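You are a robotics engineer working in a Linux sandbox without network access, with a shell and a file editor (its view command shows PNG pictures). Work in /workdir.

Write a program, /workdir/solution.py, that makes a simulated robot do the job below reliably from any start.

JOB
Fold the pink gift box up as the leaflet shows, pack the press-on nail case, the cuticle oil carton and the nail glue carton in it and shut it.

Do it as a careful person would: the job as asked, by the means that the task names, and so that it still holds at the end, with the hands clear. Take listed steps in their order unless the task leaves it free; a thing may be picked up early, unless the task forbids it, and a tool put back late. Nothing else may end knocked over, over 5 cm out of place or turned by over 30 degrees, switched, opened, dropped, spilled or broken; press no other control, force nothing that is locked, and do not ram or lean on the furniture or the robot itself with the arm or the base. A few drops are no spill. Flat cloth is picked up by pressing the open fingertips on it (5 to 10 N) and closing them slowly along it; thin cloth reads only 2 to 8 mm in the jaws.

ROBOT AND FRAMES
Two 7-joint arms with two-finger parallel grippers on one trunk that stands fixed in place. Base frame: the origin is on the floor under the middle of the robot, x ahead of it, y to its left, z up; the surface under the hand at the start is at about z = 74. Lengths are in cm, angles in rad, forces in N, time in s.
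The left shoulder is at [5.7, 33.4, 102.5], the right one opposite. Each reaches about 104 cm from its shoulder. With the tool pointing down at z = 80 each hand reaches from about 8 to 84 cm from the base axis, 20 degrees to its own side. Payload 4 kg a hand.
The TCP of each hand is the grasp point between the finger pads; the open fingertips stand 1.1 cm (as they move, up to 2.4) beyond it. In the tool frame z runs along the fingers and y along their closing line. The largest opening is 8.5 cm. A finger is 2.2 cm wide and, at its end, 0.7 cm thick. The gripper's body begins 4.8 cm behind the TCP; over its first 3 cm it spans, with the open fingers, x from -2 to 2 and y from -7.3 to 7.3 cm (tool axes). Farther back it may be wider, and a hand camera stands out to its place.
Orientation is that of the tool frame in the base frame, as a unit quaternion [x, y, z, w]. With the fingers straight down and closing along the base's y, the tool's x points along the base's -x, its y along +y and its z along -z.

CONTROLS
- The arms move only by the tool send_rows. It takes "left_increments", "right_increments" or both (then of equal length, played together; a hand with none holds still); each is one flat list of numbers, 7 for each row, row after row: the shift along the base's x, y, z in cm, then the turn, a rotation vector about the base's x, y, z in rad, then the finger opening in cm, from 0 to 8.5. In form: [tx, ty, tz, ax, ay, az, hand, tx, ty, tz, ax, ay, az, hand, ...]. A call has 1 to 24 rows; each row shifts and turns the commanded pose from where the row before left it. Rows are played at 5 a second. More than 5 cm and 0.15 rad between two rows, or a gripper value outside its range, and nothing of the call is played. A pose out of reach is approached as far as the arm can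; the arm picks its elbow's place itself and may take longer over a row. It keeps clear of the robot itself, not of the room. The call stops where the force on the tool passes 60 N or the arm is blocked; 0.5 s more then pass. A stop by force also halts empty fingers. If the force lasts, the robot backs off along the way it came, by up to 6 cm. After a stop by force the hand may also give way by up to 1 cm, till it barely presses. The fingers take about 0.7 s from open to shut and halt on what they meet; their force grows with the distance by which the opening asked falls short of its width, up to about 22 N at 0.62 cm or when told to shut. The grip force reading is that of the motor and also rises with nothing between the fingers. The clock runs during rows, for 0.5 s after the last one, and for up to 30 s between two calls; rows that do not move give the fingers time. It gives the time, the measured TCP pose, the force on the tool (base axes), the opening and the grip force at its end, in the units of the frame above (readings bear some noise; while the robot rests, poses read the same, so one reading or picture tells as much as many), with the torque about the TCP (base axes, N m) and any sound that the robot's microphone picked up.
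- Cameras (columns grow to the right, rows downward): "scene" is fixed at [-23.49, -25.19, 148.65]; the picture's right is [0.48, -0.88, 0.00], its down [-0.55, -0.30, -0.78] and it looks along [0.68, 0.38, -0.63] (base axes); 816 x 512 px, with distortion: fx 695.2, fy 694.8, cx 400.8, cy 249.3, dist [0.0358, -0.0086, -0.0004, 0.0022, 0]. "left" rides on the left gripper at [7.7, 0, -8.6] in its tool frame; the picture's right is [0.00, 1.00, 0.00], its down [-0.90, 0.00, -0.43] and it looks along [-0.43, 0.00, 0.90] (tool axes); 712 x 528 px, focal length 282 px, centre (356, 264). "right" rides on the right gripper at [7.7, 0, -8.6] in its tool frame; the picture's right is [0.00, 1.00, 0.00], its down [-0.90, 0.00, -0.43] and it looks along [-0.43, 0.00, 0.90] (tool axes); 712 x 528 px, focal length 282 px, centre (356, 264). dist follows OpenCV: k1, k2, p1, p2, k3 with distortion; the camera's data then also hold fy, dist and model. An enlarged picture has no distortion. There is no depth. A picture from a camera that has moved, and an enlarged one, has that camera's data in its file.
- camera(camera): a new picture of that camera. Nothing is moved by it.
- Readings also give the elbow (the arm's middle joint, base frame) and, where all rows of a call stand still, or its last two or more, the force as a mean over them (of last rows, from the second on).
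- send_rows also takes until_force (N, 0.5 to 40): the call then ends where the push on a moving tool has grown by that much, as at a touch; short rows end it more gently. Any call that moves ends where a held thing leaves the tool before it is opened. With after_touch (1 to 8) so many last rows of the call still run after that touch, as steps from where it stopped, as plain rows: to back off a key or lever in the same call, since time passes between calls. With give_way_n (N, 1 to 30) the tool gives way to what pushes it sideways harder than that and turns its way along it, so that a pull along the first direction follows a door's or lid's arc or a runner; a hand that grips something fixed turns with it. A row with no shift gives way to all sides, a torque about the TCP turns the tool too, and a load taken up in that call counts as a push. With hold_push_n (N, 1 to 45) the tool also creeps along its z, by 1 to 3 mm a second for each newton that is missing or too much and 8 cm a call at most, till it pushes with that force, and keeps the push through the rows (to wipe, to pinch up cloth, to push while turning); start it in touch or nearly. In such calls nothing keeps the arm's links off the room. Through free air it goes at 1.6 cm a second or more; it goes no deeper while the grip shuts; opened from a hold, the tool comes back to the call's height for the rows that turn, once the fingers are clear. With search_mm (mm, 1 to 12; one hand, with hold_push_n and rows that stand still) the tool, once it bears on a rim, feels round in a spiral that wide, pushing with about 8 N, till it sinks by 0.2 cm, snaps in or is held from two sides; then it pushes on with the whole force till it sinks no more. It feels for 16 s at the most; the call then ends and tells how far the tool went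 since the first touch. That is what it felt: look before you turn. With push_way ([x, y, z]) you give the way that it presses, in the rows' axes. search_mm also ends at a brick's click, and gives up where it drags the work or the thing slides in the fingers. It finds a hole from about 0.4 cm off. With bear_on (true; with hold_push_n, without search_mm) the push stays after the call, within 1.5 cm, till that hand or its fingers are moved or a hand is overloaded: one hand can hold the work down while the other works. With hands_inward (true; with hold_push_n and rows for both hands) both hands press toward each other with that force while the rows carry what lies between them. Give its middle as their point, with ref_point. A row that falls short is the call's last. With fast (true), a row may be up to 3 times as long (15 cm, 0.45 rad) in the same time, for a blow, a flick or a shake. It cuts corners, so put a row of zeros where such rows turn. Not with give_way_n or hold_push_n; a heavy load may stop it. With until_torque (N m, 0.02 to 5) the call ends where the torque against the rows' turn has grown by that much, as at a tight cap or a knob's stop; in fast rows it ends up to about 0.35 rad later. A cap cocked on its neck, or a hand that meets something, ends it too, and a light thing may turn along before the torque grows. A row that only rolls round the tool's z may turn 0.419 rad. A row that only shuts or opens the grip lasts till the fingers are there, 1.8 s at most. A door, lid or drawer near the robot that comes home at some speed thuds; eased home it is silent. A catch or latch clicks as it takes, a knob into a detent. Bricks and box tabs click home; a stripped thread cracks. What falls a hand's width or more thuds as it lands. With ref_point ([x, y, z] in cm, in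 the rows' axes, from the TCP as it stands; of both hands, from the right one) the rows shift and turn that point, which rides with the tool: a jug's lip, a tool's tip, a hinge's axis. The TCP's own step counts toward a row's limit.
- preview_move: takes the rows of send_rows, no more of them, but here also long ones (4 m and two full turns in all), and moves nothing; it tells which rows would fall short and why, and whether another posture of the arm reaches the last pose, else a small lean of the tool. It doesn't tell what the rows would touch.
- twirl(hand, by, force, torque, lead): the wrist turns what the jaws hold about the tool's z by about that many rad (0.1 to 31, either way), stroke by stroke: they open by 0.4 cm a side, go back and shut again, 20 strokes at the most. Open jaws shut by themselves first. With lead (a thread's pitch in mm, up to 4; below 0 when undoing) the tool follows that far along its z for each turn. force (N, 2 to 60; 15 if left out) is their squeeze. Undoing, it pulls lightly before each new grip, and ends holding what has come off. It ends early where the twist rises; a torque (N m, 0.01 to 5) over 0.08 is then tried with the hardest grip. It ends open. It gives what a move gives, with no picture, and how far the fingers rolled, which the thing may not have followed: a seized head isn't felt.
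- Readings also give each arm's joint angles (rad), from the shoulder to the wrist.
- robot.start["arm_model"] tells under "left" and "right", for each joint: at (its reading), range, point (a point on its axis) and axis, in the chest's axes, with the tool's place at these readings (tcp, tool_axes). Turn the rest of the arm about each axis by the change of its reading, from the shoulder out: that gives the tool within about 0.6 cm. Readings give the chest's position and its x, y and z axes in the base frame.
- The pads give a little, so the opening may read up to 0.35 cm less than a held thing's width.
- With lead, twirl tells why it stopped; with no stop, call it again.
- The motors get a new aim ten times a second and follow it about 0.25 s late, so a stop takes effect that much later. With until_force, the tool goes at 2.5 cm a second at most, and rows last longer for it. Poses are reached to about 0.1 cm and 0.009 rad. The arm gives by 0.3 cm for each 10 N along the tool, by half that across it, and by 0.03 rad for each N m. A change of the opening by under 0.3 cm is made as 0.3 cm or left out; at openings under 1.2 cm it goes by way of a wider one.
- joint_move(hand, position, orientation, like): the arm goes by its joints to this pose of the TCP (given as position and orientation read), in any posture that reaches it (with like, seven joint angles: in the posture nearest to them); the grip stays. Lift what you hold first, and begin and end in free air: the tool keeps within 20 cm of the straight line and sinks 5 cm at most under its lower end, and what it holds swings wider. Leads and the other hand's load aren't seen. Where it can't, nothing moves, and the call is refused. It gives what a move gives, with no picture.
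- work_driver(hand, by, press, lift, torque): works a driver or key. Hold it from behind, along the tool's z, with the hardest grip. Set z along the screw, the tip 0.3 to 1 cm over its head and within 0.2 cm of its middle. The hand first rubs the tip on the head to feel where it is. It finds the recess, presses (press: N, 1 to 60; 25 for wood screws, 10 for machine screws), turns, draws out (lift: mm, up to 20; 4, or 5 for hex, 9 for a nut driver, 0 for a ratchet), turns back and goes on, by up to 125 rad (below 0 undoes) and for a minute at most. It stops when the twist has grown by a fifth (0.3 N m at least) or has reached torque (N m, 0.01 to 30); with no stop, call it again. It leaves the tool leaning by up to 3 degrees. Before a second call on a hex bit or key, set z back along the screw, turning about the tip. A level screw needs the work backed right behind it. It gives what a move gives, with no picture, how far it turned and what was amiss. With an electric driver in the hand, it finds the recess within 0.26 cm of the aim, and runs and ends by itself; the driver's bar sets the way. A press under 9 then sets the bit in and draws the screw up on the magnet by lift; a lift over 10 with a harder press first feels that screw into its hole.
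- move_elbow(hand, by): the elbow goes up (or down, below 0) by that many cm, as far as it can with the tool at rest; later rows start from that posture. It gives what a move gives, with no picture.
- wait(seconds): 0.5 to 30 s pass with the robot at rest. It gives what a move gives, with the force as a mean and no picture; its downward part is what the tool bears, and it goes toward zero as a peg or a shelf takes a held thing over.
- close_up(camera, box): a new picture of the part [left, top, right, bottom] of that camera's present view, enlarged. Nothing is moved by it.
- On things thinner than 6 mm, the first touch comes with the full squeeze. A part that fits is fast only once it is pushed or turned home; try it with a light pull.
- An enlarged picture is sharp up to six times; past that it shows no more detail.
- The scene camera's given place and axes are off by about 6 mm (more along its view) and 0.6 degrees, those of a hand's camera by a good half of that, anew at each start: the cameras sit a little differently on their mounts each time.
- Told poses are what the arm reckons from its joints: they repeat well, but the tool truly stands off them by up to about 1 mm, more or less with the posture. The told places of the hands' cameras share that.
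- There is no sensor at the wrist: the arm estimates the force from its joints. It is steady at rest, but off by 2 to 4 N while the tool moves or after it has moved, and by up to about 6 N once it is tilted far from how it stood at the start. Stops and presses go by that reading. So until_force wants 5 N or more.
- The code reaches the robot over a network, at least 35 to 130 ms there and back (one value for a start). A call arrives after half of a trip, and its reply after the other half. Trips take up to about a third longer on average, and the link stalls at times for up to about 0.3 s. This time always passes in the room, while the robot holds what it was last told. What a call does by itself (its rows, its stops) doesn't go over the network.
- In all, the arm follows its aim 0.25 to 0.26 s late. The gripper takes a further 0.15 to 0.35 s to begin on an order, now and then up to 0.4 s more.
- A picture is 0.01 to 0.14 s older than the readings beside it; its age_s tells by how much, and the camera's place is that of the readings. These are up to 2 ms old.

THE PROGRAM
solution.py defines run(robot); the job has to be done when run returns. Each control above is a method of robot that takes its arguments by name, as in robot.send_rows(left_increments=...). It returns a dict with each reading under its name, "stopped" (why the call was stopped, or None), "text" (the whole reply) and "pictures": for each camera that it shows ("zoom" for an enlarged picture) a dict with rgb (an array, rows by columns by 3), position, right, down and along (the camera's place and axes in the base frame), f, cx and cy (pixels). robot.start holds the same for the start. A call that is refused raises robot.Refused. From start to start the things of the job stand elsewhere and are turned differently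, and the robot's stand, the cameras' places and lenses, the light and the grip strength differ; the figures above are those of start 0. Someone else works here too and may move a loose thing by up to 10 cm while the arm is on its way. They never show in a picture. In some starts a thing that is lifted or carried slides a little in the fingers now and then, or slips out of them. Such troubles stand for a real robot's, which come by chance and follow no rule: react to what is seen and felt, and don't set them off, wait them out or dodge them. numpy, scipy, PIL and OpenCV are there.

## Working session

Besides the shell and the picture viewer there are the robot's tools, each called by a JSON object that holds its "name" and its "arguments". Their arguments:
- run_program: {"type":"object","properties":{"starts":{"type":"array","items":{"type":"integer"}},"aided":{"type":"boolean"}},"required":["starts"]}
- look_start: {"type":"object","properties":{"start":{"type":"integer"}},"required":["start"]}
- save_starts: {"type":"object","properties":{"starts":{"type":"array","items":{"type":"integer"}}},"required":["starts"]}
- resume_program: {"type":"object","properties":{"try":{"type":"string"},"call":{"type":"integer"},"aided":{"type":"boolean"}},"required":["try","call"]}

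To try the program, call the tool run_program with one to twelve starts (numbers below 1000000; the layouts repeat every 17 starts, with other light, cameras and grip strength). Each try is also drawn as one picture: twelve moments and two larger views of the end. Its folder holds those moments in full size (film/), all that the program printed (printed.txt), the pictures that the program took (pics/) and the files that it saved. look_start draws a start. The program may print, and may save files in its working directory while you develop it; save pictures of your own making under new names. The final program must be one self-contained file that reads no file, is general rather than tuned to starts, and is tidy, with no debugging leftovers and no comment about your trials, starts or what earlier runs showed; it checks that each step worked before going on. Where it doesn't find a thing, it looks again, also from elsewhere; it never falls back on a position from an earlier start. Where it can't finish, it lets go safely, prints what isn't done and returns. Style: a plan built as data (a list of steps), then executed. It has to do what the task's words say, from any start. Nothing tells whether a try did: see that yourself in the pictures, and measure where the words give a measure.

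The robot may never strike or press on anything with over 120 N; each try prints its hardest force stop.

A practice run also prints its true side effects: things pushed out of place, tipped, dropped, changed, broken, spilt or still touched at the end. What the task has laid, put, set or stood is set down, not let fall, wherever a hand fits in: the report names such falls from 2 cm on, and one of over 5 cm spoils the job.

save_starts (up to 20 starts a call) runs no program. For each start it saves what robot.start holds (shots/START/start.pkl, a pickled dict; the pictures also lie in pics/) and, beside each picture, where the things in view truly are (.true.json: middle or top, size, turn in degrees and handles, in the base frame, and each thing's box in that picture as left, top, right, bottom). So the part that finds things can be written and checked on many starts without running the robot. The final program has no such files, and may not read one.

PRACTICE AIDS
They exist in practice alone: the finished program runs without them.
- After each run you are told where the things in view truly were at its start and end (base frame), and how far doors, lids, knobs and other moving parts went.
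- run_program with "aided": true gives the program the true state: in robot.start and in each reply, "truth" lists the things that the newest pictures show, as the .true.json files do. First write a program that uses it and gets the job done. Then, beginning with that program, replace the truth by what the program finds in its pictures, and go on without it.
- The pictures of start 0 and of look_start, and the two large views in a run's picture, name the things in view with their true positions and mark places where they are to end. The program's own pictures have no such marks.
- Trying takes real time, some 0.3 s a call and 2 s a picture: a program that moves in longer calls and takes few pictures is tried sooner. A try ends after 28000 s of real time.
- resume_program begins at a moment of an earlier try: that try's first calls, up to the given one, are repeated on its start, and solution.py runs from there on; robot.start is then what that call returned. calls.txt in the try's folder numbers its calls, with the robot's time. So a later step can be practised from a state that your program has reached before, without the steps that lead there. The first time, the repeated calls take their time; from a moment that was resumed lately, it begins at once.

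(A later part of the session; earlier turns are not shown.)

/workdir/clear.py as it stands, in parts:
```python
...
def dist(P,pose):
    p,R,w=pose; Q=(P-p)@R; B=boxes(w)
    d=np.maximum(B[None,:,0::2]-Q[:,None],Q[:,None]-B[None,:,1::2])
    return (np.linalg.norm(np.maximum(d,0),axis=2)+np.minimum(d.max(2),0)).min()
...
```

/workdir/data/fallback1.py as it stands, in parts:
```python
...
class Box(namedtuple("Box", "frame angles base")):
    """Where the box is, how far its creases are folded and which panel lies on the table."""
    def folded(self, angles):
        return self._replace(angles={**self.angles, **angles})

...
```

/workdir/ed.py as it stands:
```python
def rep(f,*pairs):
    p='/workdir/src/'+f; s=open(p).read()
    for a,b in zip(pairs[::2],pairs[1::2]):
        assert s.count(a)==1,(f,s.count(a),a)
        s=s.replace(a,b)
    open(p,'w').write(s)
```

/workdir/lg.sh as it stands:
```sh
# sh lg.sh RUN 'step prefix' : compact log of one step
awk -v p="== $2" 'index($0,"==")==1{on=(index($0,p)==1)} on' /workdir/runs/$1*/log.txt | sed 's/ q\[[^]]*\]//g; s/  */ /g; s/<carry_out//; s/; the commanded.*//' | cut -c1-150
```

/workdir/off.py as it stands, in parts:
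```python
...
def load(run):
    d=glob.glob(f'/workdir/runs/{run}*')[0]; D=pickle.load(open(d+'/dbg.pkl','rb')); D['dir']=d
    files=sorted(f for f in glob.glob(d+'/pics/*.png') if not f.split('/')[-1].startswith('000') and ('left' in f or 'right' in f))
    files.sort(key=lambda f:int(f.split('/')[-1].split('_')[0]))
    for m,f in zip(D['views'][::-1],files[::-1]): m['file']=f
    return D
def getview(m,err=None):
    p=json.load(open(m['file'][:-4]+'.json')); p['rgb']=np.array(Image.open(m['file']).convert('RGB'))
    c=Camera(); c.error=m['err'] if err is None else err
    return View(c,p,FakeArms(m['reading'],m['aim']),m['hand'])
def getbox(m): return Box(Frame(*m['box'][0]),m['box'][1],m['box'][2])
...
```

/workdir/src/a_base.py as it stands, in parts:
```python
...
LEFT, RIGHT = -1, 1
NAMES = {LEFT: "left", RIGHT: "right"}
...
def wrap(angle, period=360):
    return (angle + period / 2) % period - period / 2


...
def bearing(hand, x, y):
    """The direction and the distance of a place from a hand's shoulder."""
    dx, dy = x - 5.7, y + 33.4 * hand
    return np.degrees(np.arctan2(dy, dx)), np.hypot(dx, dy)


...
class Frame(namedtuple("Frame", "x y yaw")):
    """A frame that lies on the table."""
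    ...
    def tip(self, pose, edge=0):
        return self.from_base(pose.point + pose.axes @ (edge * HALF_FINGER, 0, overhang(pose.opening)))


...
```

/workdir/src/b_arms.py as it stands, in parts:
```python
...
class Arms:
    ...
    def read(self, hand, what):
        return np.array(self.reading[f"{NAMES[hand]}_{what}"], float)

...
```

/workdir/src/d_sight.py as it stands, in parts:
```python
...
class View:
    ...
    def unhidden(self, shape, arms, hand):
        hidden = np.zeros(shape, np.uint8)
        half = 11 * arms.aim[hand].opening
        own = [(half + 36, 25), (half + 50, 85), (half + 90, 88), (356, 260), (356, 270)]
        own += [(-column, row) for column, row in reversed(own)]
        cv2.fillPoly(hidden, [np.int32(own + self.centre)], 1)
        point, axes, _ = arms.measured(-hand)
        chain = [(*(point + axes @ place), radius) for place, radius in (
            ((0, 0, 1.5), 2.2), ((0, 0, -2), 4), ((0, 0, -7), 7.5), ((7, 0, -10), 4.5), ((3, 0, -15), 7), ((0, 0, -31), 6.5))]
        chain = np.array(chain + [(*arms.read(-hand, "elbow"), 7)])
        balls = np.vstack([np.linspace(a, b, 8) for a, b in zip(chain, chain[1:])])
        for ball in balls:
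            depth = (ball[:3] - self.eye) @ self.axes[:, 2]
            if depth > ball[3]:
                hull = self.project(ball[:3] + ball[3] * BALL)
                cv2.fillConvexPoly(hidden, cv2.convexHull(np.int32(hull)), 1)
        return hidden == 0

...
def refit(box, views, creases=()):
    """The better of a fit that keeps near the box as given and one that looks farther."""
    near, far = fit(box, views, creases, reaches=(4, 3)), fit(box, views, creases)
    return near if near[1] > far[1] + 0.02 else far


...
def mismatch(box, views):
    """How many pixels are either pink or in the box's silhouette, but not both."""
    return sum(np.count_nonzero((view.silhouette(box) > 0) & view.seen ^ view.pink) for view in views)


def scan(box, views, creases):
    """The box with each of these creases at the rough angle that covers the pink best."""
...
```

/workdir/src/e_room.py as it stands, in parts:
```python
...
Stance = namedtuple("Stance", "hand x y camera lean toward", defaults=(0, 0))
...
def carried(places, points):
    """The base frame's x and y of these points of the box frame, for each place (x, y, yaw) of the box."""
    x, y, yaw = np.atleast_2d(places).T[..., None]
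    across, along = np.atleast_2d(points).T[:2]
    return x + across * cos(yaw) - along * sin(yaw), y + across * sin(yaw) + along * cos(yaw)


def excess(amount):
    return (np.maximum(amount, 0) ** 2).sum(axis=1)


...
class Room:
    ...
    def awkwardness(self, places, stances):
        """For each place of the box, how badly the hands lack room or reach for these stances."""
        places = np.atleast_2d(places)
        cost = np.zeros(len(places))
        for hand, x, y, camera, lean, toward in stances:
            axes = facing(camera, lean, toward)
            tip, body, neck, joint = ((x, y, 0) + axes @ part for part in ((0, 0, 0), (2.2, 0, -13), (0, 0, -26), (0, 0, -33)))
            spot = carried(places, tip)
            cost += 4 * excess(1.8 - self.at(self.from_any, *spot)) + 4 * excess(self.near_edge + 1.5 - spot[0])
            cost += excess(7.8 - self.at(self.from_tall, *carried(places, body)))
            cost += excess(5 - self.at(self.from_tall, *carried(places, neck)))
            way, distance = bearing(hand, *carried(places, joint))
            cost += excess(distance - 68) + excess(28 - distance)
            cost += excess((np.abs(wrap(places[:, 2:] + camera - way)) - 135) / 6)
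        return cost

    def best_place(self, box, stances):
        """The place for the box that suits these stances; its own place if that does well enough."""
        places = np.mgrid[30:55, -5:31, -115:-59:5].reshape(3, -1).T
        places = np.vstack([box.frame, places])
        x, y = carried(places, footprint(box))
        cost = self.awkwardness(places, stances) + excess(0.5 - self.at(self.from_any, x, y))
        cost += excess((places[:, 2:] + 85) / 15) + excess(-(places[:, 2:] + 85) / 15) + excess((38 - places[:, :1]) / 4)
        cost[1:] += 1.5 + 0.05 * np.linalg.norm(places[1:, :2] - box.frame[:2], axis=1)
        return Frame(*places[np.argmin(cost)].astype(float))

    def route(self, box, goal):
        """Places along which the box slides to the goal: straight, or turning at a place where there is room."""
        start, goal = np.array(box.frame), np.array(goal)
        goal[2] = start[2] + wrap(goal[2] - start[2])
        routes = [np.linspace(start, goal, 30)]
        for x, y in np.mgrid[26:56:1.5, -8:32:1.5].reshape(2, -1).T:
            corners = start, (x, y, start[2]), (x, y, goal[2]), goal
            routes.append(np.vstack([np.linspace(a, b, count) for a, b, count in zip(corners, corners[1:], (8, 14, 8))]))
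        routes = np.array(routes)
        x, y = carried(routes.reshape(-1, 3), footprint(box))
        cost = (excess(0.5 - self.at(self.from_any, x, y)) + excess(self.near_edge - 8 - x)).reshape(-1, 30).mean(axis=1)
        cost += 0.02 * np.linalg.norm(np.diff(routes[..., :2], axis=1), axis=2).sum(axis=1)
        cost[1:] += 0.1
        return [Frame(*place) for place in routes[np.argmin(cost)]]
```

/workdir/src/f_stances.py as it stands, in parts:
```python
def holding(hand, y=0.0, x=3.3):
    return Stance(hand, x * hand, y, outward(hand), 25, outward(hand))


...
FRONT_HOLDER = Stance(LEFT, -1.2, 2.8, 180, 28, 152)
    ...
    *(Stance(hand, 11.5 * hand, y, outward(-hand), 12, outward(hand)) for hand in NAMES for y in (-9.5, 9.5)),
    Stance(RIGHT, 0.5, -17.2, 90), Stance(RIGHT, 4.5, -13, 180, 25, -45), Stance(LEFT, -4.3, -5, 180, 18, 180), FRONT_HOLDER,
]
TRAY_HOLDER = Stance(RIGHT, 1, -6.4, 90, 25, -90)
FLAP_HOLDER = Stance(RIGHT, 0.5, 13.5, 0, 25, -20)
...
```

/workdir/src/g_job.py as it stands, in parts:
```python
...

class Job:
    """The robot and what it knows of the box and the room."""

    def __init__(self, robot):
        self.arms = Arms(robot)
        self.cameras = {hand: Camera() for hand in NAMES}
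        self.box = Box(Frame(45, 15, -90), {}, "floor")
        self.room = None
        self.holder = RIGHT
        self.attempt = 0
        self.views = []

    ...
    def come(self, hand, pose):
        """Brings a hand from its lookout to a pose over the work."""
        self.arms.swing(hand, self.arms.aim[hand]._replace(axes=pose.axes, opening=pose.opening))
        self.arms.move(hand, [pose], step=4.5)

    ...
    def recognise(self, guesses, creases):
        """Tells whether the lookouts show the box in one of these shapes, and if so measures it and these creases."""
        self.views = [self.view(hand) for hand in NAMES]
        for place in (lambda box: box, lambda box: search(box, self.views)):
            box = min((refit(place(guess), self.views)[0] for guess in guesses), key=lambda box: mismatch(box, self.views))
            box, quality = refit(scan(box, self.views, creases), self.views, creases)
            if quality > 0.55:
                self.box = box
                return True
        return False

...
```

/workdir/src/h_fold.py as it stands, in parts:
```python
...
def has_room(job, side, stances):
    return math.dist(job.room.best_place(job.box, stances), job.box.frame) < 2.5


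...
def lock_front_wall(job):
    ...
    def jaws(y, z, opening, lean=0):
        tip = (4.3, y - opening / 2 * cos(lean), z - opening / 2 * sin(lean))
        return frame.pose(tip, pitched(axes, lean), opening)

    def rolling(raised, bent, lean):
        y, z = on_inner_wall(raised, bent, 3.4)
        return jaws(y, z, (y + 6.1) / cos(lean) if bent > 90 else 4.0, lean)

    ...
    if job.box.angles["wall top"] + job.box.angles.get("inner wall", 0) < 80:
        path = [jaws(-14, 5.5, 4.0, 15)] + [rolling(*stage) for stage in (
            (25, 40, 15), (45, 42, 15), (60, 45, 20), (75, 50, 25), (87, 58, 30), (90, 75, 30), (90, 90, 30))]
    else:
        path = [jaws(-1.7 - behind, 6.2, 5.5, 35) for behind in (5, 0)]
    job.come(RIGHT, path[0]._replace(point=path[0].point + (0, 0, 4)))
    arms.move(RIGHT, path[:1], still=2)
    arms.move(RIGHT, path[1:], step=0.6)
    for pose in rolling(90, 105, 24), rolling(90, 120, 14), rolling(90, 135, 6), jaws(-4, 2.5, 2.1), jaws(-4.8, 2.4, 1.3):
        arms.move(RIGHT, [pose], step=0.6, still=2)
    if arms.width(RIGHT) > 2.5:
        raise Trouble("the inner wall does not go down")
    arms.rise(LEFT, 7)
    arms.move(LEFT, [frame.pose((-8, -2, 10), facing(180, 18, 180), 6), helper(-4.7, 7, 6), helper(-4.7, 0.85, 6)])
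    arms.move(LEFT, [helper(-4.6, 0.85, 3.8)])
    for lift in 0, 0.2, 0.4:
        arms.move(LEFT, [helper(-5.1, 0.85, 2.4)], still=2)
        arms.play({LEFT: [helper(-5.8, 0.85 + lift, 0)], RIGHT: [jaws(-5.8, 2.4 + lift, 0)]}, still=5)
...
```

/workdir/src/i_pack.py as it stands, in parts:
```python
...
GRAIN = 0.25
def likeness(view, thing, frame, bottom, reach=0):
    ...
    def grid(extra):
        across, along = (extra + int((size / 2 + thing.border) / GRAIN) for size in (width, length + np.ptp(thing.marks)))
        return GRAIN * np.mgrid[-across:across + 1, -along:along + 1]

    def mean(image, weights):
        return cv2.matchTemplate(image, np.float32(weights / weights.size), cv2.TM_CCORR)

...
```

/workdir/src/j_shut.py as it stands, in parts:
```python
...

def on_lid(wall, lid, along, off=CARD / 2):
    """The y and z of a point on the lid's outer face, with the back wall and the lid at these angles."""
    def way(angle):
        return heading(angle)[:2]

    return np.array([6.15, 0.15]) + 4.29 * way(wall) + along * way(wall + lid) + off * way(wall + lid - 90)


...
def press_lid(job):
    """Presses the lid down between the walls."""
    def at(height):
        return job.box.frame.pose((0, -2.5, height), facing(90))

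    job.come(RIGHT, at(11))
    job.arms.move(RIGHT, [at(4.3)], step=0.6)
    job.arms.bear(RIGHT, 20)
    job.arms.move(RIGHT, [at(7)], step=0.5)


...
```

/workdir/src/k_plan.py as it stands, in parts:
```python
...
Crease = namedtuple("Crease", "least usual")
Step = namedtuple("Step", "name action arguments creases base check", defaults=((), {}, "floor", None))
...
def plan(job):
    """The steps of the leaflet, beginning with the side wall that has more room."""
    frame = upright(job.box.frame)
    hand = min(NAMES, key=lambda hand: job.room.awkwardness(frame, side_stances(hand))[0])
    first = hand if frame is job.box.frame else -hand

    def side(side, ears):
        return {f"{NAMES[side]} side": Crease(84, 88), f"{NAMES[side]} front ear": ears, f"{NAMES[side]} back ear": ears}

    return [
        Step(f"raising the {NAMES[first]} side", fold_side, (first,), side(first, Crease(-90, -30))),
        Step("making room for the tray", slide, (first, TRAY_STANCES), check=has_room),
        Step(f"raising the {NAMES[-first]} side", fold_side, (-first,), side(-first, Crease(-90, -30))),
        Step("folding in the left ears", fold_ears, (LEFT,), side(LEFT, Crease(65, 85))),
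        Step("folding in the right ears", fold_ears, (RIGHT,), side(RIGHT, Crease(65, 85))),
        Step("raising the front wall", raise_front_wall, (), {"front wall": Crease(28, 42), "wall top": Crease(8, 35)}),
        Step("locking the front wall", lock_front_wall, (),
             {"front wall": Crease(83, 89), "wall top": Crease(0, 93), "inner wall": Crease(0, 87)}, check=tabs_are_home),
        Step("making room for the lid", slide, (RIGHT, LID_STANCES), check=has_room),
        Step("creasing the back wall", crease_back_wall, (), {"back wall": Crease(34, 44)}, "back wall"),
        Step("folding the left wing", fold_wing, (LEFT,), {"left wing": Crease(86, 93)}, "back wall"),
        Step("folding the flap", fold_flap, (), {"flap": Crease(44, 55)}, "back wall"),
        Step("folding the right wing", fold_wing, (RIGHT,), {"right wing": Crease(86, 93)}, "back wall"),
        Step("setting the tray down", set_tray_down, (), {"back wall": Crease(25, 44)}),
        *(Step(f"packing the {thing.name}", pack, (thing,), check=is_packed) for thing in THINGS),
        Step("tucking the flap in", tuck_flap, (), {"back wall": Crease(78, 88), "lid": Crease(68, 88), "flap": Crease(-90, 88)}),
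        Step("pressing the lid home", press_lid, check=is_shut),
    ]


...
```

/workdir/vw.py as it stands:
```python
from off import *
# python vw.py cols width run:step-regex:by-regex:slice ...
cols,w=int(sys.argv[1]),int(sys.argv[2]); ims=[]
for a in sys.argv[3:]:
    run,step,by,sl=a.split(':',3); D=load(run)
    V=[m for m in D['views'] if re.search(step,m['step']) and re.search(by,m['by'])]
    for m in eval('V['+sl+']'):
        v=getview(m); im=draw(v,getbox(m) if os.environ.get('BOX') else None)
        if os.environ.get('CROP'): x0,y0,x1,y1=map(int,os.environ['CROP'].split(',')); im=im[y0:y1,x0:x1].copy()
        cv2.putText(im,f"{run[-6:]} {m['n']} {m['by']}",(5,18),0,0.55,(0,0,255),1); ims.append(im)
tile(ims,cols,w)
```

```bash
cd /workdir; cat t10.py; sh lg.sh 087_start116365 'making room' | head -60; BOX=1 python vw.py 4 450 '087_start127133:tuck|press:recog|is_shut|listcomp|views_from::' ; ls runs/087_start127133 runs/087_start127133/film
```

```text
from off import *
runs={}; LE={}
for d in sorted(glob.glob('runs/0[5-7]*')):
    if os.path.exists(d+'/dbg.pkl'):
        D=pickle.load(open(d+'/dbg.pkl','rb'))
        for m in D['views'][::-1]:
            if 'gift box leaflet' in m['truth']: LE[int(d.split('start')[1])%17]=m['truth']['gift box leaflet']
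        if D['states'] and min(D['states'])<30: runs[int(d.split('start')[1])%17]=(d,D)
print(sorted(runs))
def leaflet(l):
    for f in glob.glob(f'shots/{l}/**/*.true.json',recursive=True):
        J=json.load(open(f)); J=J if isinstance(J,list) else J.get('things',J)
        for t in J:
            if 'leaflet' in t['name']: return t
def clear(Lf,F,sts):
    out=[]
    for st in sts:
        a=facing(*st[3:]); q=Lf.from_base(F.to_base((st.x,st.y,0)+a@(2.2,0,-13))); out.append(np.hypot(max(0,abs(q[0])-21),max(0,abs(q[1])-9.65)))
    return round(min(out),1)
for l,(d,D) in sorted(runs.items()):
    S=D['states']; k=sorted(S); R=Room.__new__(Room); R.__dict__=dict(S[k[0]]['room']); t=LE.get(l) or leaflet(l) or dict(centre=(200,200),yaw=0)
    Lf=Frame(*t['centre'][:2],t['yaw']); b=S[k[1]]['box']; txt=''
    for new in 0,1:
        if new:
            tall=np.maximum.accumulate((R.from_tall<0)|(R.from_any<0)&(R.from_tall<5),axis=0); R.from_tall=R.distances(tall)
        B=Box(Frame(*b[0]),b[1],b[2]); P=R.best_place(B,TRAY_STANCES)
        B2=Box(P,{'left side':90,'right side':90,'front wall':90,'wall top':90,'inner wall':90,**{f'{s} {e} ear':90 for s in('left','right') for e in('front','back')}},'floor'); Q=R.best_place(B2,LID_STANCES)
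        txt+=f" | {np.round(P).astype(int)} c{clear(Lf,P,TRAY_STANCES)} a{R.awkwardness(P,TRAY_STANCES)[0]:.1f} {np.round(Q).astype(int)} c{clear(Lf,Q,LID_STANCES)} a{R.awkwardness(Q,LID_STANCES)[0]:.1f}"
    print(l,np.round(b[0]).astype(int),txt)
== making room for the tray
38 slide r[26.16 35.72 22.01] F[-1. -0. 2.] w0.0/18.1 gap9.0 
39 swing<come<slide l[-7.66 -7.47 22.02] F[ 2. -1. -0.] w4.0/0.1 gap9.0 
40 come<slide l[8.24 0.05 7. ] F[-0. 0. -2.] w4.0/0.0 gap9.0 
41 feel<<genexpr><grip_wall l[ 8.22 -0.06 2.28] F[ 3. 1. -1.] w4.0/0.0 gap9.0 
42 shift<grip_wall<slide l[ 8.2 -0.03 2.13] F[ 3. 1. -1.] w0.29/27.3 gap9.0 
43 slide l[ 7.78 12.9 2.14] F[ 3. -2. 2.] w0.29/26.5 gap9.0 
44 slide l[ 7.14 15.1 2.12] F[ 1. -2. 3.] w0.29/26.7 gap9.0 
45 shift<slide l[ 8.2 -0.14 2.17] F[-1. -1. -2.] w3.01/0.1 gap9.0 
46 shift<rise<retire l[ 8.22 -0.03 9.98] F[-0. -1. -1.] w3.01/0.0 gap9.0 
47 retire<withdraw l[-14.36 6.05 21.9 ] F[ 1. -2. -2.] w0.0/25.8 gap9.0 
48 station<retire<withdraw l[-13.55 6. 22.03] F[ 1. -3. -0.] w0.0/26.0 gap9.0 
49 shift<rise<retire r[35.64 -6.17 21.93] F[-0. 1. 2.] w0.0/18.4 gap9.0 
50 retire<withdraw r[13.45 3.72 22.06] F[ 0. -0. 1.] w0.0/17.6 gap9.0 
51 station<retire<withdraw r[13.39 3.64 22.01] F[0. 0. 1.] w0.0/17.9 gap9.0 
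54 slide r[35.67 -6.12 21.99] F[-1. 1. 2.] w0.0/18.2 gap9.0 
55 swing<come<slide l[-14.33 6.12 21.99] F[ 1. -2. -2.] w4.0/0.1 gap9.0 
56 come<slide l[ 8.23 -0.06 6.96] F[ 0. -0. -1.] w4.0/0.0 gap9.0 
57 feel<<genexpr><grip_wall l[ 8.2 -0.07 2.28] F[ 0. -1. -1.] w4.0/0.1 gap9.0 
58 shift<grip_wall<slide l[ 8.2 -0.07 2.14] F[ 1. -1. -1.] w0.29/27.1 gap9.0 
59 slide l[ 8.2 -0.07 2.14] F[ 0. -1. 2.] w0.29/27.2 gap9.0 
60 slide l[ 8.19 -0.07 2.14] F[ 1. -1. 2.] w0.29/26.8 gap9.0 
61 shift<slide l[ 8.16 -0.06 2.05] F[ 1. -1. -0.] w3.01/0.1 gap9.0 
62 shift<rise<retire l[ 8.17 -0.03 10.02] F[ 1. -2. -1.] w3.01/0.1 gap9.0 
63 retire<withdraw l[-14.35 6.13 21.82] F[-0. -2. -1.] w0.0/25.5 gap9.0 
64 station<retire<withdraw l[-13.52 6.03 21.98] F[ 1. -1. -1.] w0.0/25.7 gap9.0 
65 shift<rise<retire r[35.57 -6.21 21.98] F[-1. 0. 1.] w0.0/17.3 gap9.0 
66 retire<withdraw r[13.33 3.71 21.95] F[2. 1. 2.] w0.0/17.4 gap9.0 
67 station<retire<withdraw r[13.33 3.7 22.04] F[2. 1. 2.] w0.0/17.8 gap9.0 
70 slide r[35.69 -6.05 21.99] F[-1. 2. 2.] w0.0/18.1 gap9.0 
71 swing<come<slide l[-14.37 6. 22. ] F[ 1. -2. -2.] w4.0/0.1 gap9.0 
72 come<slide l[8.18 0.06 7.06] F[ 0. -2. -1.] w4.0/0.1 gap9.0 
73 feel<<genexpr><grip_wall l[8.29 0.02 2.38] F[ 0. -1. -1.] w4.0/0.0 gap9.0 
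74 shift<grip_wall<slide l[8.27 0.02 2.21] F[ 0. -1. -1.] w0.29/27.1 gap9.0 
75 slide l[8.31 0.06 2.19] F[-0. -1. 2.] w0.29/27.2 gap9.0 
76 slide l[8.31 0.06 2.19] F[-0. -1. 3.] w0.29/26.8 gap9.0 
77 shift<slide l[8.14 0.01 2.06] F[ 1. -1. -1.] w3.01/0.1 gap9.0 
78 shift<rise<retire l[ 8.12 -0.02 10.04] F[ 1. -1. -1.] w3.01/0.1 gap9.0 
79 retire<withdraw l[-14.28 6.19 21.8 ] F[ 1. -1. -0.] w0.0/25.5 gap9.0 
80 station<retire<withdraw l[-13.5 6.08 21.96] F[ 2. -2. -0.] w0.0/25.2 gap9.0 
81 shift<rise<retire r[35.6 -6.19 21.99] F[-0. 2. 2.] w0.0/17.4 gap9.0 
82 retire<withdraw r[13.37 3.74 21.94] F[-1. 2. 2.] w0.0/17.7 gap9.0 
83 station<retire<withdraw r[13.37 3.71 21.96] F[-1. 1. 3.] w0.0/17.9 gap9.0 
86 slide r[35.57 -6.21 22.03] F[-0. 1. 2.] w0.0/17.5 gap9.0 
87 swing<come<slide l[-14.37 6.07 22.05] F[-1. -2. -1.] w4.0/0.1 gap9.0 
88 come<slide l[8.17 0.03 7. ] F[ 0. -2. -1.] w4.0/0.1 gap9.0 
89 feel<<genexpr><grip_wall l[8.25 0.09 2.37] F[ 1. -1. -2.] w4.0/0.1 gap9.0 
90 shift<grip_wall<slide l[8.25 0.08 2.2 ] F[ 1. -1. -2.] w0.29/26.8 gap9.0 
91 slide l[8.25 0.08 2.19] F[ 1. -1. 2.] w0.29/27.2 gap9.0 
92 slide l[8.25 0.08 2.19] F[ 1. -1. 1.] w0.29/27.0 gap9.0 
93 shift<slide l[8.25 0.1 2.09] F[ 0. -1. -1.] w3.01/0.0 gap9.0 
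94 shift<rise<retire l[8.28 0.01 9.97] F[ 1. -1. 1.] w3.01/0.1 gap9.0 
95 retire<withdraw l[-14.34 6.17 21.87] F[ 0. -2. -1.] w0.0/25.6 gap9.0 
96 station<retire<withdraw l[-13.54 6.05 21.97] F[ 0. -1. -2.] w0.0/25.9 gap9.0 
97 shift<rise<retire r[35.63 -6.17 22.04] F[0. 1. 2.] w0.0/17.3 gap9.0 
98 retire<withdraw r[13.46 3.7 22.05] F[ 0. -0. 3.] w0.0/17.7 gap9.0 
99 station<retire<withdraw r[13.38 3.65 21.99] F[0. 0. 3.] w0.0/17.1 gap9.0 
102 slide r[35.59 -6.11 22.02] F[1. 0. 2.] w0.0/17.4 gap9.0 
103 swing<come<slide l[-14.47 6.05 21.94] F[-0. -1. 0.] w4.0/0.0 gap9.0 
104 come<slide l[ 8.14 -0.01 7.03] F[-1. -2. -2.] w4.0/0.0 gap9.0 
runs/087_start127133:
calls.txt
dbg.pkl
film
film.png
log.txt
pics
printed.txt
solution.py

runs/087_start127133/film:
00_0s.png
01_48s.png
02_88s.png
03_113s.png
04_172s.png
05_223s.png
06_313s.png
07_396s.png
08_544s.png
09_681s.png
10_898s.png
11_982s.png
```

View /workdir/pics/s.png

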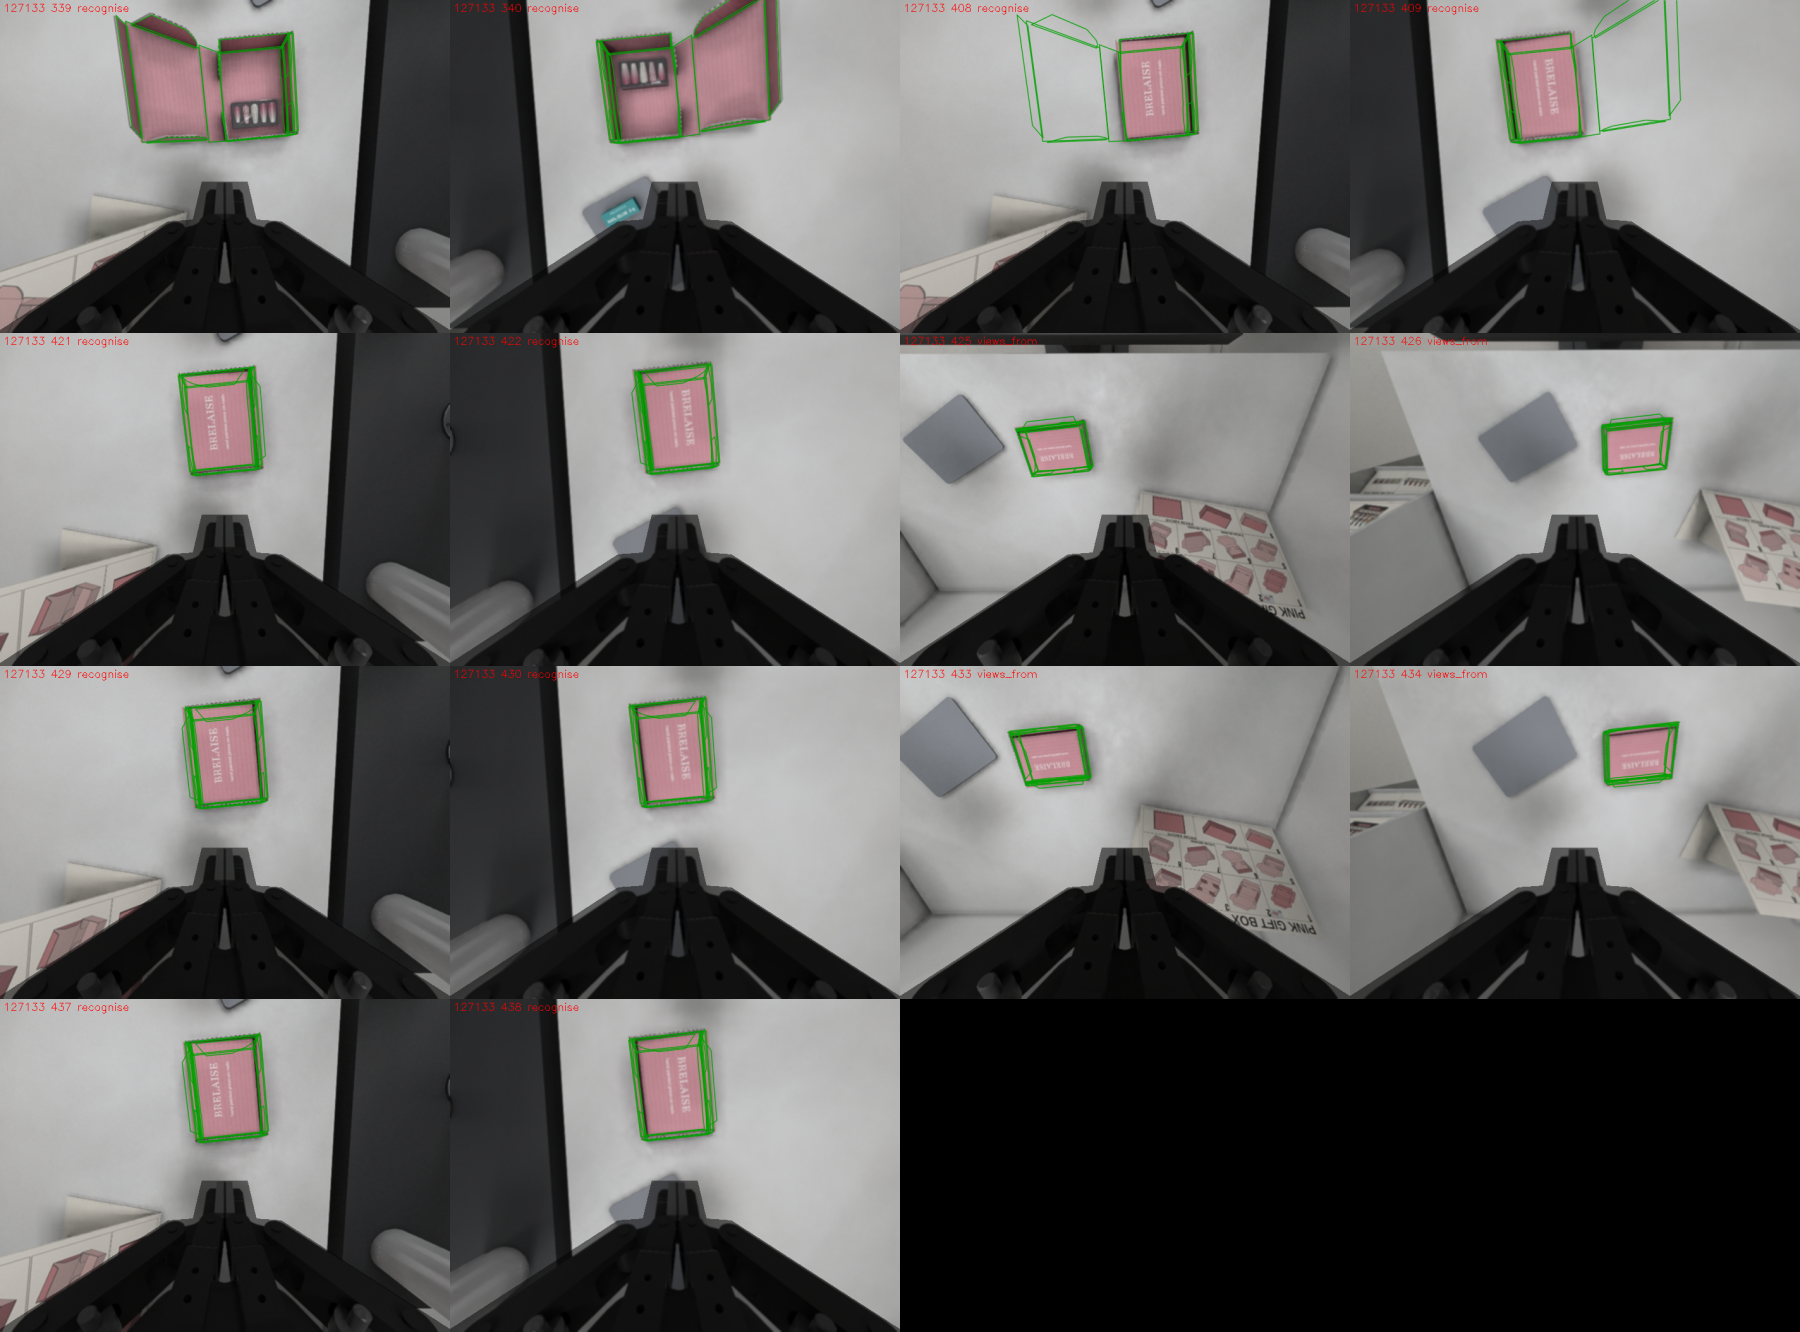

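```bash
cd /workdir; cat > t11.py <<'E'
from off import *
for d in sorted(glob.glob('runs/087*')):
    D=load(d[5:]); V=[m for m in D['views'] if m['step'].startswith('tuck') and m['by']=='recognise']
    if not V: continue
    for tag,V in (('tuck',V[-2:]),('press',[m for m in D['views'] if m['step'].startswith('press') and m['by']=='recognise'][:2])):
        views=[getview(m) for m in V]; b=getbox(V[0]); u={"back wall":88,"lid":88,"flap":88}
        box,q0=refit(b.folded(u),views); m0=mismatch(box,views)
        s=scan(box,views,list(u)); b2,q=refit(s,views,list(u))
        b3,q3=refit(box,views,['back wall','lid'])
        print(d[-6:],tag,f"q0 {q0:.2f} m {m0} scan",[s.angles[k] for k in u],mismatch(s,views),f"q {q:.2f}",[round(b2.angles[k]) for k in u],f"| noscan {q3:.2f}",[round(b3.angles[k]) for k in u],mismatch(b3,views))
E
python t11.py
```

```text
102027 tuck q0 0.70 m 10264 scan [90, 90, 88] 10208 q 0.78 [89, 90, 88] | noscan 0.76 [84, 169, 88] 10771
102027 press q0 0.72 m 12828 scan [88, 90, 88] 12751 q 0.75 [86, 92, 88] | noscan 0.81 [86, 93, 88] 12272
105619 tuck q0 0.70 m 7658 scan [88, 90, 88] 7507 q 0.74 [85, 163, 88] | noscan 0.77 [85, 143, 88] 7229
105619 press q0 0.70 m 9911 scan [88, 90, 88] 9688 q 0.76 [86, 92, 88] | noscan 0.75 [86, 92, 88] 9399
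109207 tuck q0 0.73 m 13113 scan [88, 88, 88] 13113 q 0.80 [86, 92, 88] | noscan 0.80 [86, 92, 88] 12729
109207 press q0 0.72 m 9763 scan [88, 90, 88] 9743 q 0.73 [86, 91, 88] | noscan 0.73 [86, 91, 88] 9314
112782 tuck q0 0.72 m 6783 scan [88, 90, 88] 6753 q 0.79 [86, 93, 88] | noscan 0.74 [86, 92, 88] 6317
112782 press q0 0.68 m 7023 scan [88, 88, 88] 7023 q 0.72 [86, 92, 88] | noscan 0.72 [86, 92, 88] 6480
119953 tuck q0 0.73 m 10589 scan [88, 90, 88] 10551 q 0.75 [86, 92, 88] | noscan 0.79 [84, 144, 88] 10247
119953 press q0 0.75 m 9892 scan [88, 90, 88] 9799 q 0.76 [86, 92, 88] | noscan 0.77 [86, 93, 88] 9441
123545 tuck q0 0.71 m 7504 scan [88, 90, 88] 7355 q 0.81 [86, 93, 88] | noscan 0.81 [86, 93, 88] 6803
123545 press q0 0.68 m 8455 scan [88, 90, 88] 8284 q 0.80 [86, 93, 88] | noscan 0.77 [86, 93, 88] 7929
127133 tuck q0 0.71 m 5167 scan [90, 90, 50] 5084 q 0.71 [89, 90, 50] | noscan 0.77 [84, 145, 88] 4246
127133 press q0 0.67 m 7057 scan [88, 90, 88] 7004 q 0.76 [83, 153, 88] | noscan 0.72 [86, 93, 88] 6398
130724 tuck q0 0.77 m 13299 scan [88, 100, 30] 13009 q 0.79 [85, 104, 28] | noscan 0.76 [86, 93, 88] 12633
130724 press q0 0.70 m 13394 scan [88, 90, 88] 13245 q 0.76 [86, 93, 88] | noscan 0.76 [86, 93, 88] 12824
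134313 tuck q0 0.66 m 11498 scan [88, 90, 88] 11307 q 0.78 [87, 92, 88] | noscan 0.82 [85, 143, 88] 11088
134313 press q0 0.74 m 13631 scan [88, 90, 88] 13488 q 0.75 [86, 93, 88] | noscan 0.79 [86, 92, 88] 13220
137901 tuck q0 0.67 m 4142 scan [88, 90, 88] 4098 q 0.77 [86, 93, 88] | noscan 0.79 [86, 93, 88] 3525
137901 press q0 0.67 m 5366 scan [88, 90, 88] 5188 q 0.73 [86, 93, 88] | noscan 0.72 [86, 93, 88] 4792
141476 tuck q0 0.72 m 8410 scan [88, 90, 88] 8293 q 0.77 [86, 92, 88] | noscan 0.76 [86, 92, 88] 8140
141476 press q0 0.69 m 10598 scan [88, 90, 88] 10491 q 0.75 [86, 92, 88] | noscan 0.75 [86, 92, 88] 10140
```

```bash
cd /workdir; python - <<'E'
from ed import rep
rep('e_room.py','''        cost += excess((places[:, 2:] + 85) / 15) + excess(-(places[:, 2:] + 85) / 15) + excess((38 - places[:, :1]) / 4)
''','''        cost += (wrap(places[:, 2] + 85) / 15) ** 2 + excess((38 - places[:, :1]) / 4)
''')
rep('h_fold.py','''    return math.dist(job.room.best_place(job.box, stances), job.box.frame) < 2.5
''','''    x, y, yaw = np.subtract(job.room.best_place(job.box, stances), job.box.frame)
    return math.hypot(x, y, wrap(yaw)) < 2.5
''')
rep('j_shut.py','''    job.come(RIGHT, at(11))
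''','''    job.box = job.box.folded(SHUT)
    job.come(RIGHT, at(11))
''','''def on_lid(wall''','''SHUT = {"back wall": 86, "lid": 92, "flap": 88}


def on_lid(wall''')
E
awk 'length>120{print FILENAME":"FNR": "length}' src/*.py; python -m pyflakes --version 2>&1 | head -1; which flake8 ruff pylint; cat ed.py
```

```text
src/d_sight.py:37: 126
src/e_room.py:75: 127
src/e_room.py:102: 121
src/e_room.py:105: 121
src/f_stances.py:14: 125
src/g_job.py:90: 123
src/h_fold.py:172: 122
src/i_pack.py:17: 122
src/k_plan.py:15: 121
src/k_plan.py:25: 122
src/k_plan.py:33: 130
python3.13: No module named pyflakes
def rep(f,*pairs):
    p='/workdir/src/'+f; s=open(p).read()
    for a,b in zip(pairs[::2],pairs[1::2]):
        assert s.count(a)==1,(f,s.count(a),a)
        s=s.replace(a,b)
    open(p,'w').write(s)which: no flake8 in (/usr/local/sbin:/usr/local/bin:/usr/sbin:/usr/bin:/sbin:/bin)
which: no ruff in (/usr/local/sbin:/usr/local/bin:/usr/sbin:/usr/bin:/sbin:/bin)
which: no pylint in (/usr/local/sbin:/usr/local/bin:/usr/sbin:/usr/bin:/sbin:/bin)
```

```bash
cd /workdir; python - <<'E'
from ed import rep
rep('d_sight.py','''        chain = [(*(point + axes @ place), radius) for place, radius in (
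            ((0, 0, 1.5), 2.2), ((0, 0, -2), 4), ((0, 0, -7), 7.5), ((7, 0, -10), 4.5), ((3, 0, -15), 7), ((0, 0, -31), 6.5))]
''','''        chain = [(*(point + axes @ (x, 0, z)), radius) for x, z, radius in (
            (0, 1.5, 2.2), (0, -2, 4), (0, -7, 7.5), (7, -10, 4.5), (3, -15, 7), (0, -31, 6.5))]
''')
rep('e_room.py','''            tip, body, neck, joint = ((x, y, 0) + axes @ part for part in ((0, 0, 0), (2.2, 0, -13), (0, 0, -26), (0, 0, -33)))
            spot = carried(places, tip)
            cost += 4 * excess(1.8 - self.at(self.from_any, *spot)) + 4 * excess(self.near_edge + 1.5 - spot[0])
            cost += excess(7.8 - self.at(self.from_tall, *carried(places, body)))
            cost += excess(5 - self.at(self.from_tall, *carried(places, neck)))
            way, distance = bearing(hand, *carried(places, joint))
''','''            tip, body, neck, joint = (carried(places, (x, y, 0) + axes @ part)
                                      for part in ((0, 0, 0), (2.2, 0, -13), (0, 0, -26), (0, 0, -33)))
            cost += 4 * excess(1.8 - self.at(self.from_any, *tip)) + 4 * excess(self.near_edge + 1.5 - tip[0])
            cost += excess(7.8 - self.at(self.from_tall, *body)) + excess(5 - self.at(self.from_tall, *neck))
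            way, distance = bearing(hand, *joint)
''','''            routes.append(np.vstack([np.linspace(a, b, count) for a, b, count in zip(corners, corners[1:], (8, 14, 8))]))
''','''            routes.append(np.vstack([np.linspace(*leg) for leg in zip(corners, corners[1:], (8, 14, 8))]))
''','''        cost = (excess(0.5 - self.at(self.from_any, x, y)) + excess(self.near_edge - 8 - x)).reshape(-1, 30).mean(axis=1)
''','''        cost = excess(0.5 - self.at(self.from_any, x, y)) + excess(self.near_edge - 8 - x)
        cost = cost.reshape(-1, 30).mean(axis=1)
''')
rep('f_stances.py','''    Stance(RIGHT, 0.5, -17.2, 90), Stance(RIGHT, 4.5, -13, 180, 25, -45), Stance(LEFT, -4.3, -5, 180, 18, 180), FRONT_HOLDER,
''','''    Stance(RIGHT, 0.5, -17.2, 90), Stance(RIGHT, 4.5, -13, 180, 25, -45), Stance(LEFT, -4.3, -5, 180, 18, 180),
    FRONT_HOLDER,
''','''def holding(hand, y=0.0, x=3.3):
''','''def holding(hand, y=0.0, x=3.3):
    """A hand that presses the box down, leaning out to its own side."""
''')
rep('g_job.py','''            box = min((refit(place(guess), self.views)[0] for guess in guesses), key=lambda box: mismatch(box, self.views))
''','''            fits = [refit(place(guess), self.views)[0] for guess in guesses]
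            box = min(fits, key=lambda box: mismatch(box, self.views))
''','''        self.box = Box(Frame(45, 15, -90), {}, "floor")
''','''        self.box = Box(WORKSPACE, {}, "floor")
''','''class Job:
''','''WORKSPACE = Frame(45, 15, -90)


class Job:
''')
rep('h_fold.py','''    for pose in rolling(90, 105, 24), rolling(90, 120, 14), rolling(90, 135, 6), jaws(-4, 2.5, 2.1), jaws(-4.8, 2.4, 1.3):
''','''    for pose in (rolling(90, 105, 24), rolling(90, 120, 14), rolling(90, 135, 6),
                 jaws(-4, 2.5, 2.1), jaws(-4.8, 2.4, 1.3)):
''')
rep('i_pack.py','''        across, along = (extra + int((size / 2 + thing.border) / GRAIN) for size in (width, length + np.ptp(thing.marks)))
''','''        sizes = width, length + np.ptp(thing.marks)
        across, along = (extra + int((size / 2 + thing.border) / GRAIN) for size in sizes)
''')
rep('k_plan.py','''    def side(side, ears):
        return {f"{NAMES[side]} side": Crease(84, 88), f"{NAMES[side]} front ear": ears, f"{NAMES[side]} back ear": ears}
''','''    def side(which, ears):
        name = NAMES[which]
        return {f"{name} side": Crease(84, 88), f"{name} front ear": ears, f"{name} back ear": ears}
''','''             {"front wall": Crease(83, 89), "wall top": Crease(0, 93), "inner wall": Crease(0, 87)}, check=tabs_are_home),
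''','''             {"front wall": Crease(83, 89), "wall top": Crease(0, 93), "inner wall": Crease(0, 87)},
             check=tabs_are_home),
''','''        Step("tucking the flap in", tuck_flap, (), {"back wall": Crease(78, 88), "lid": Crease(68, 88), "flap": Crease(-90, 88)}),
''','''        Step("tucking the flap in", tuck_flap, (),
             {"back wall": Crease(78, 88), "lid": Crease(68, 88), "flap": Crease(-90, 88)}),
''')
E
awk 'length>120{print FILENAME":"FNR": "length}' src/*.py
cat > unused.py <<'E'
import ast,re,glob
s=''.join(open(f).read() for f in sorted(glob.glob('src/*.py'))); t=ast.parse(s)
names=[n.name for n in ast.walk(t) if isinstance(n,(ast.FunctionDef,ast.ClassDef))]+[x.id for n in t.body if isinstance(n,ast.Assign) for a in n.targets for x in ast.walk(a) if isinstance(x,ast.Name)]
print([n for n in names if len(re.findall(r'\b'+n+r'\b',s))<2])
for f in ast.walk(t):
    if isinstance(f,ast.FunctionDef):
        used={x.id for x in ast.walk(f) if isinstance(x,ast.Name) and isinstance(x.ctx,ast.Load)}
        st={x.id for x in ast.walk(f) if isinstance(x,ast.Name) and isinstance(x.ctx,ast.Store)}|{a.arg for a in f.args.args}
        if st-used-{'_','self'}: print(f.name,st-used-{'_','self'})
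E
python unused.py; sh mk.sh; python - <<'E'
ls=[0,7,2,4,6,14,1,3,5,9,11,16]
print([ (9000+i*173)*17+l for i,l in enumerate(ls)])
E
for d in runs/087*; do s=${d##*start}; echo -n "$((s%17)) "; done
```

```text
['run']
has_room {'side'}
[153000, 155948, 158884, 161827, 164770, 167719, 170647, 173590, 176533, 179478, 182421, 185367]
10 15 16 4 0 1 6 7 11 13 14 2 
```

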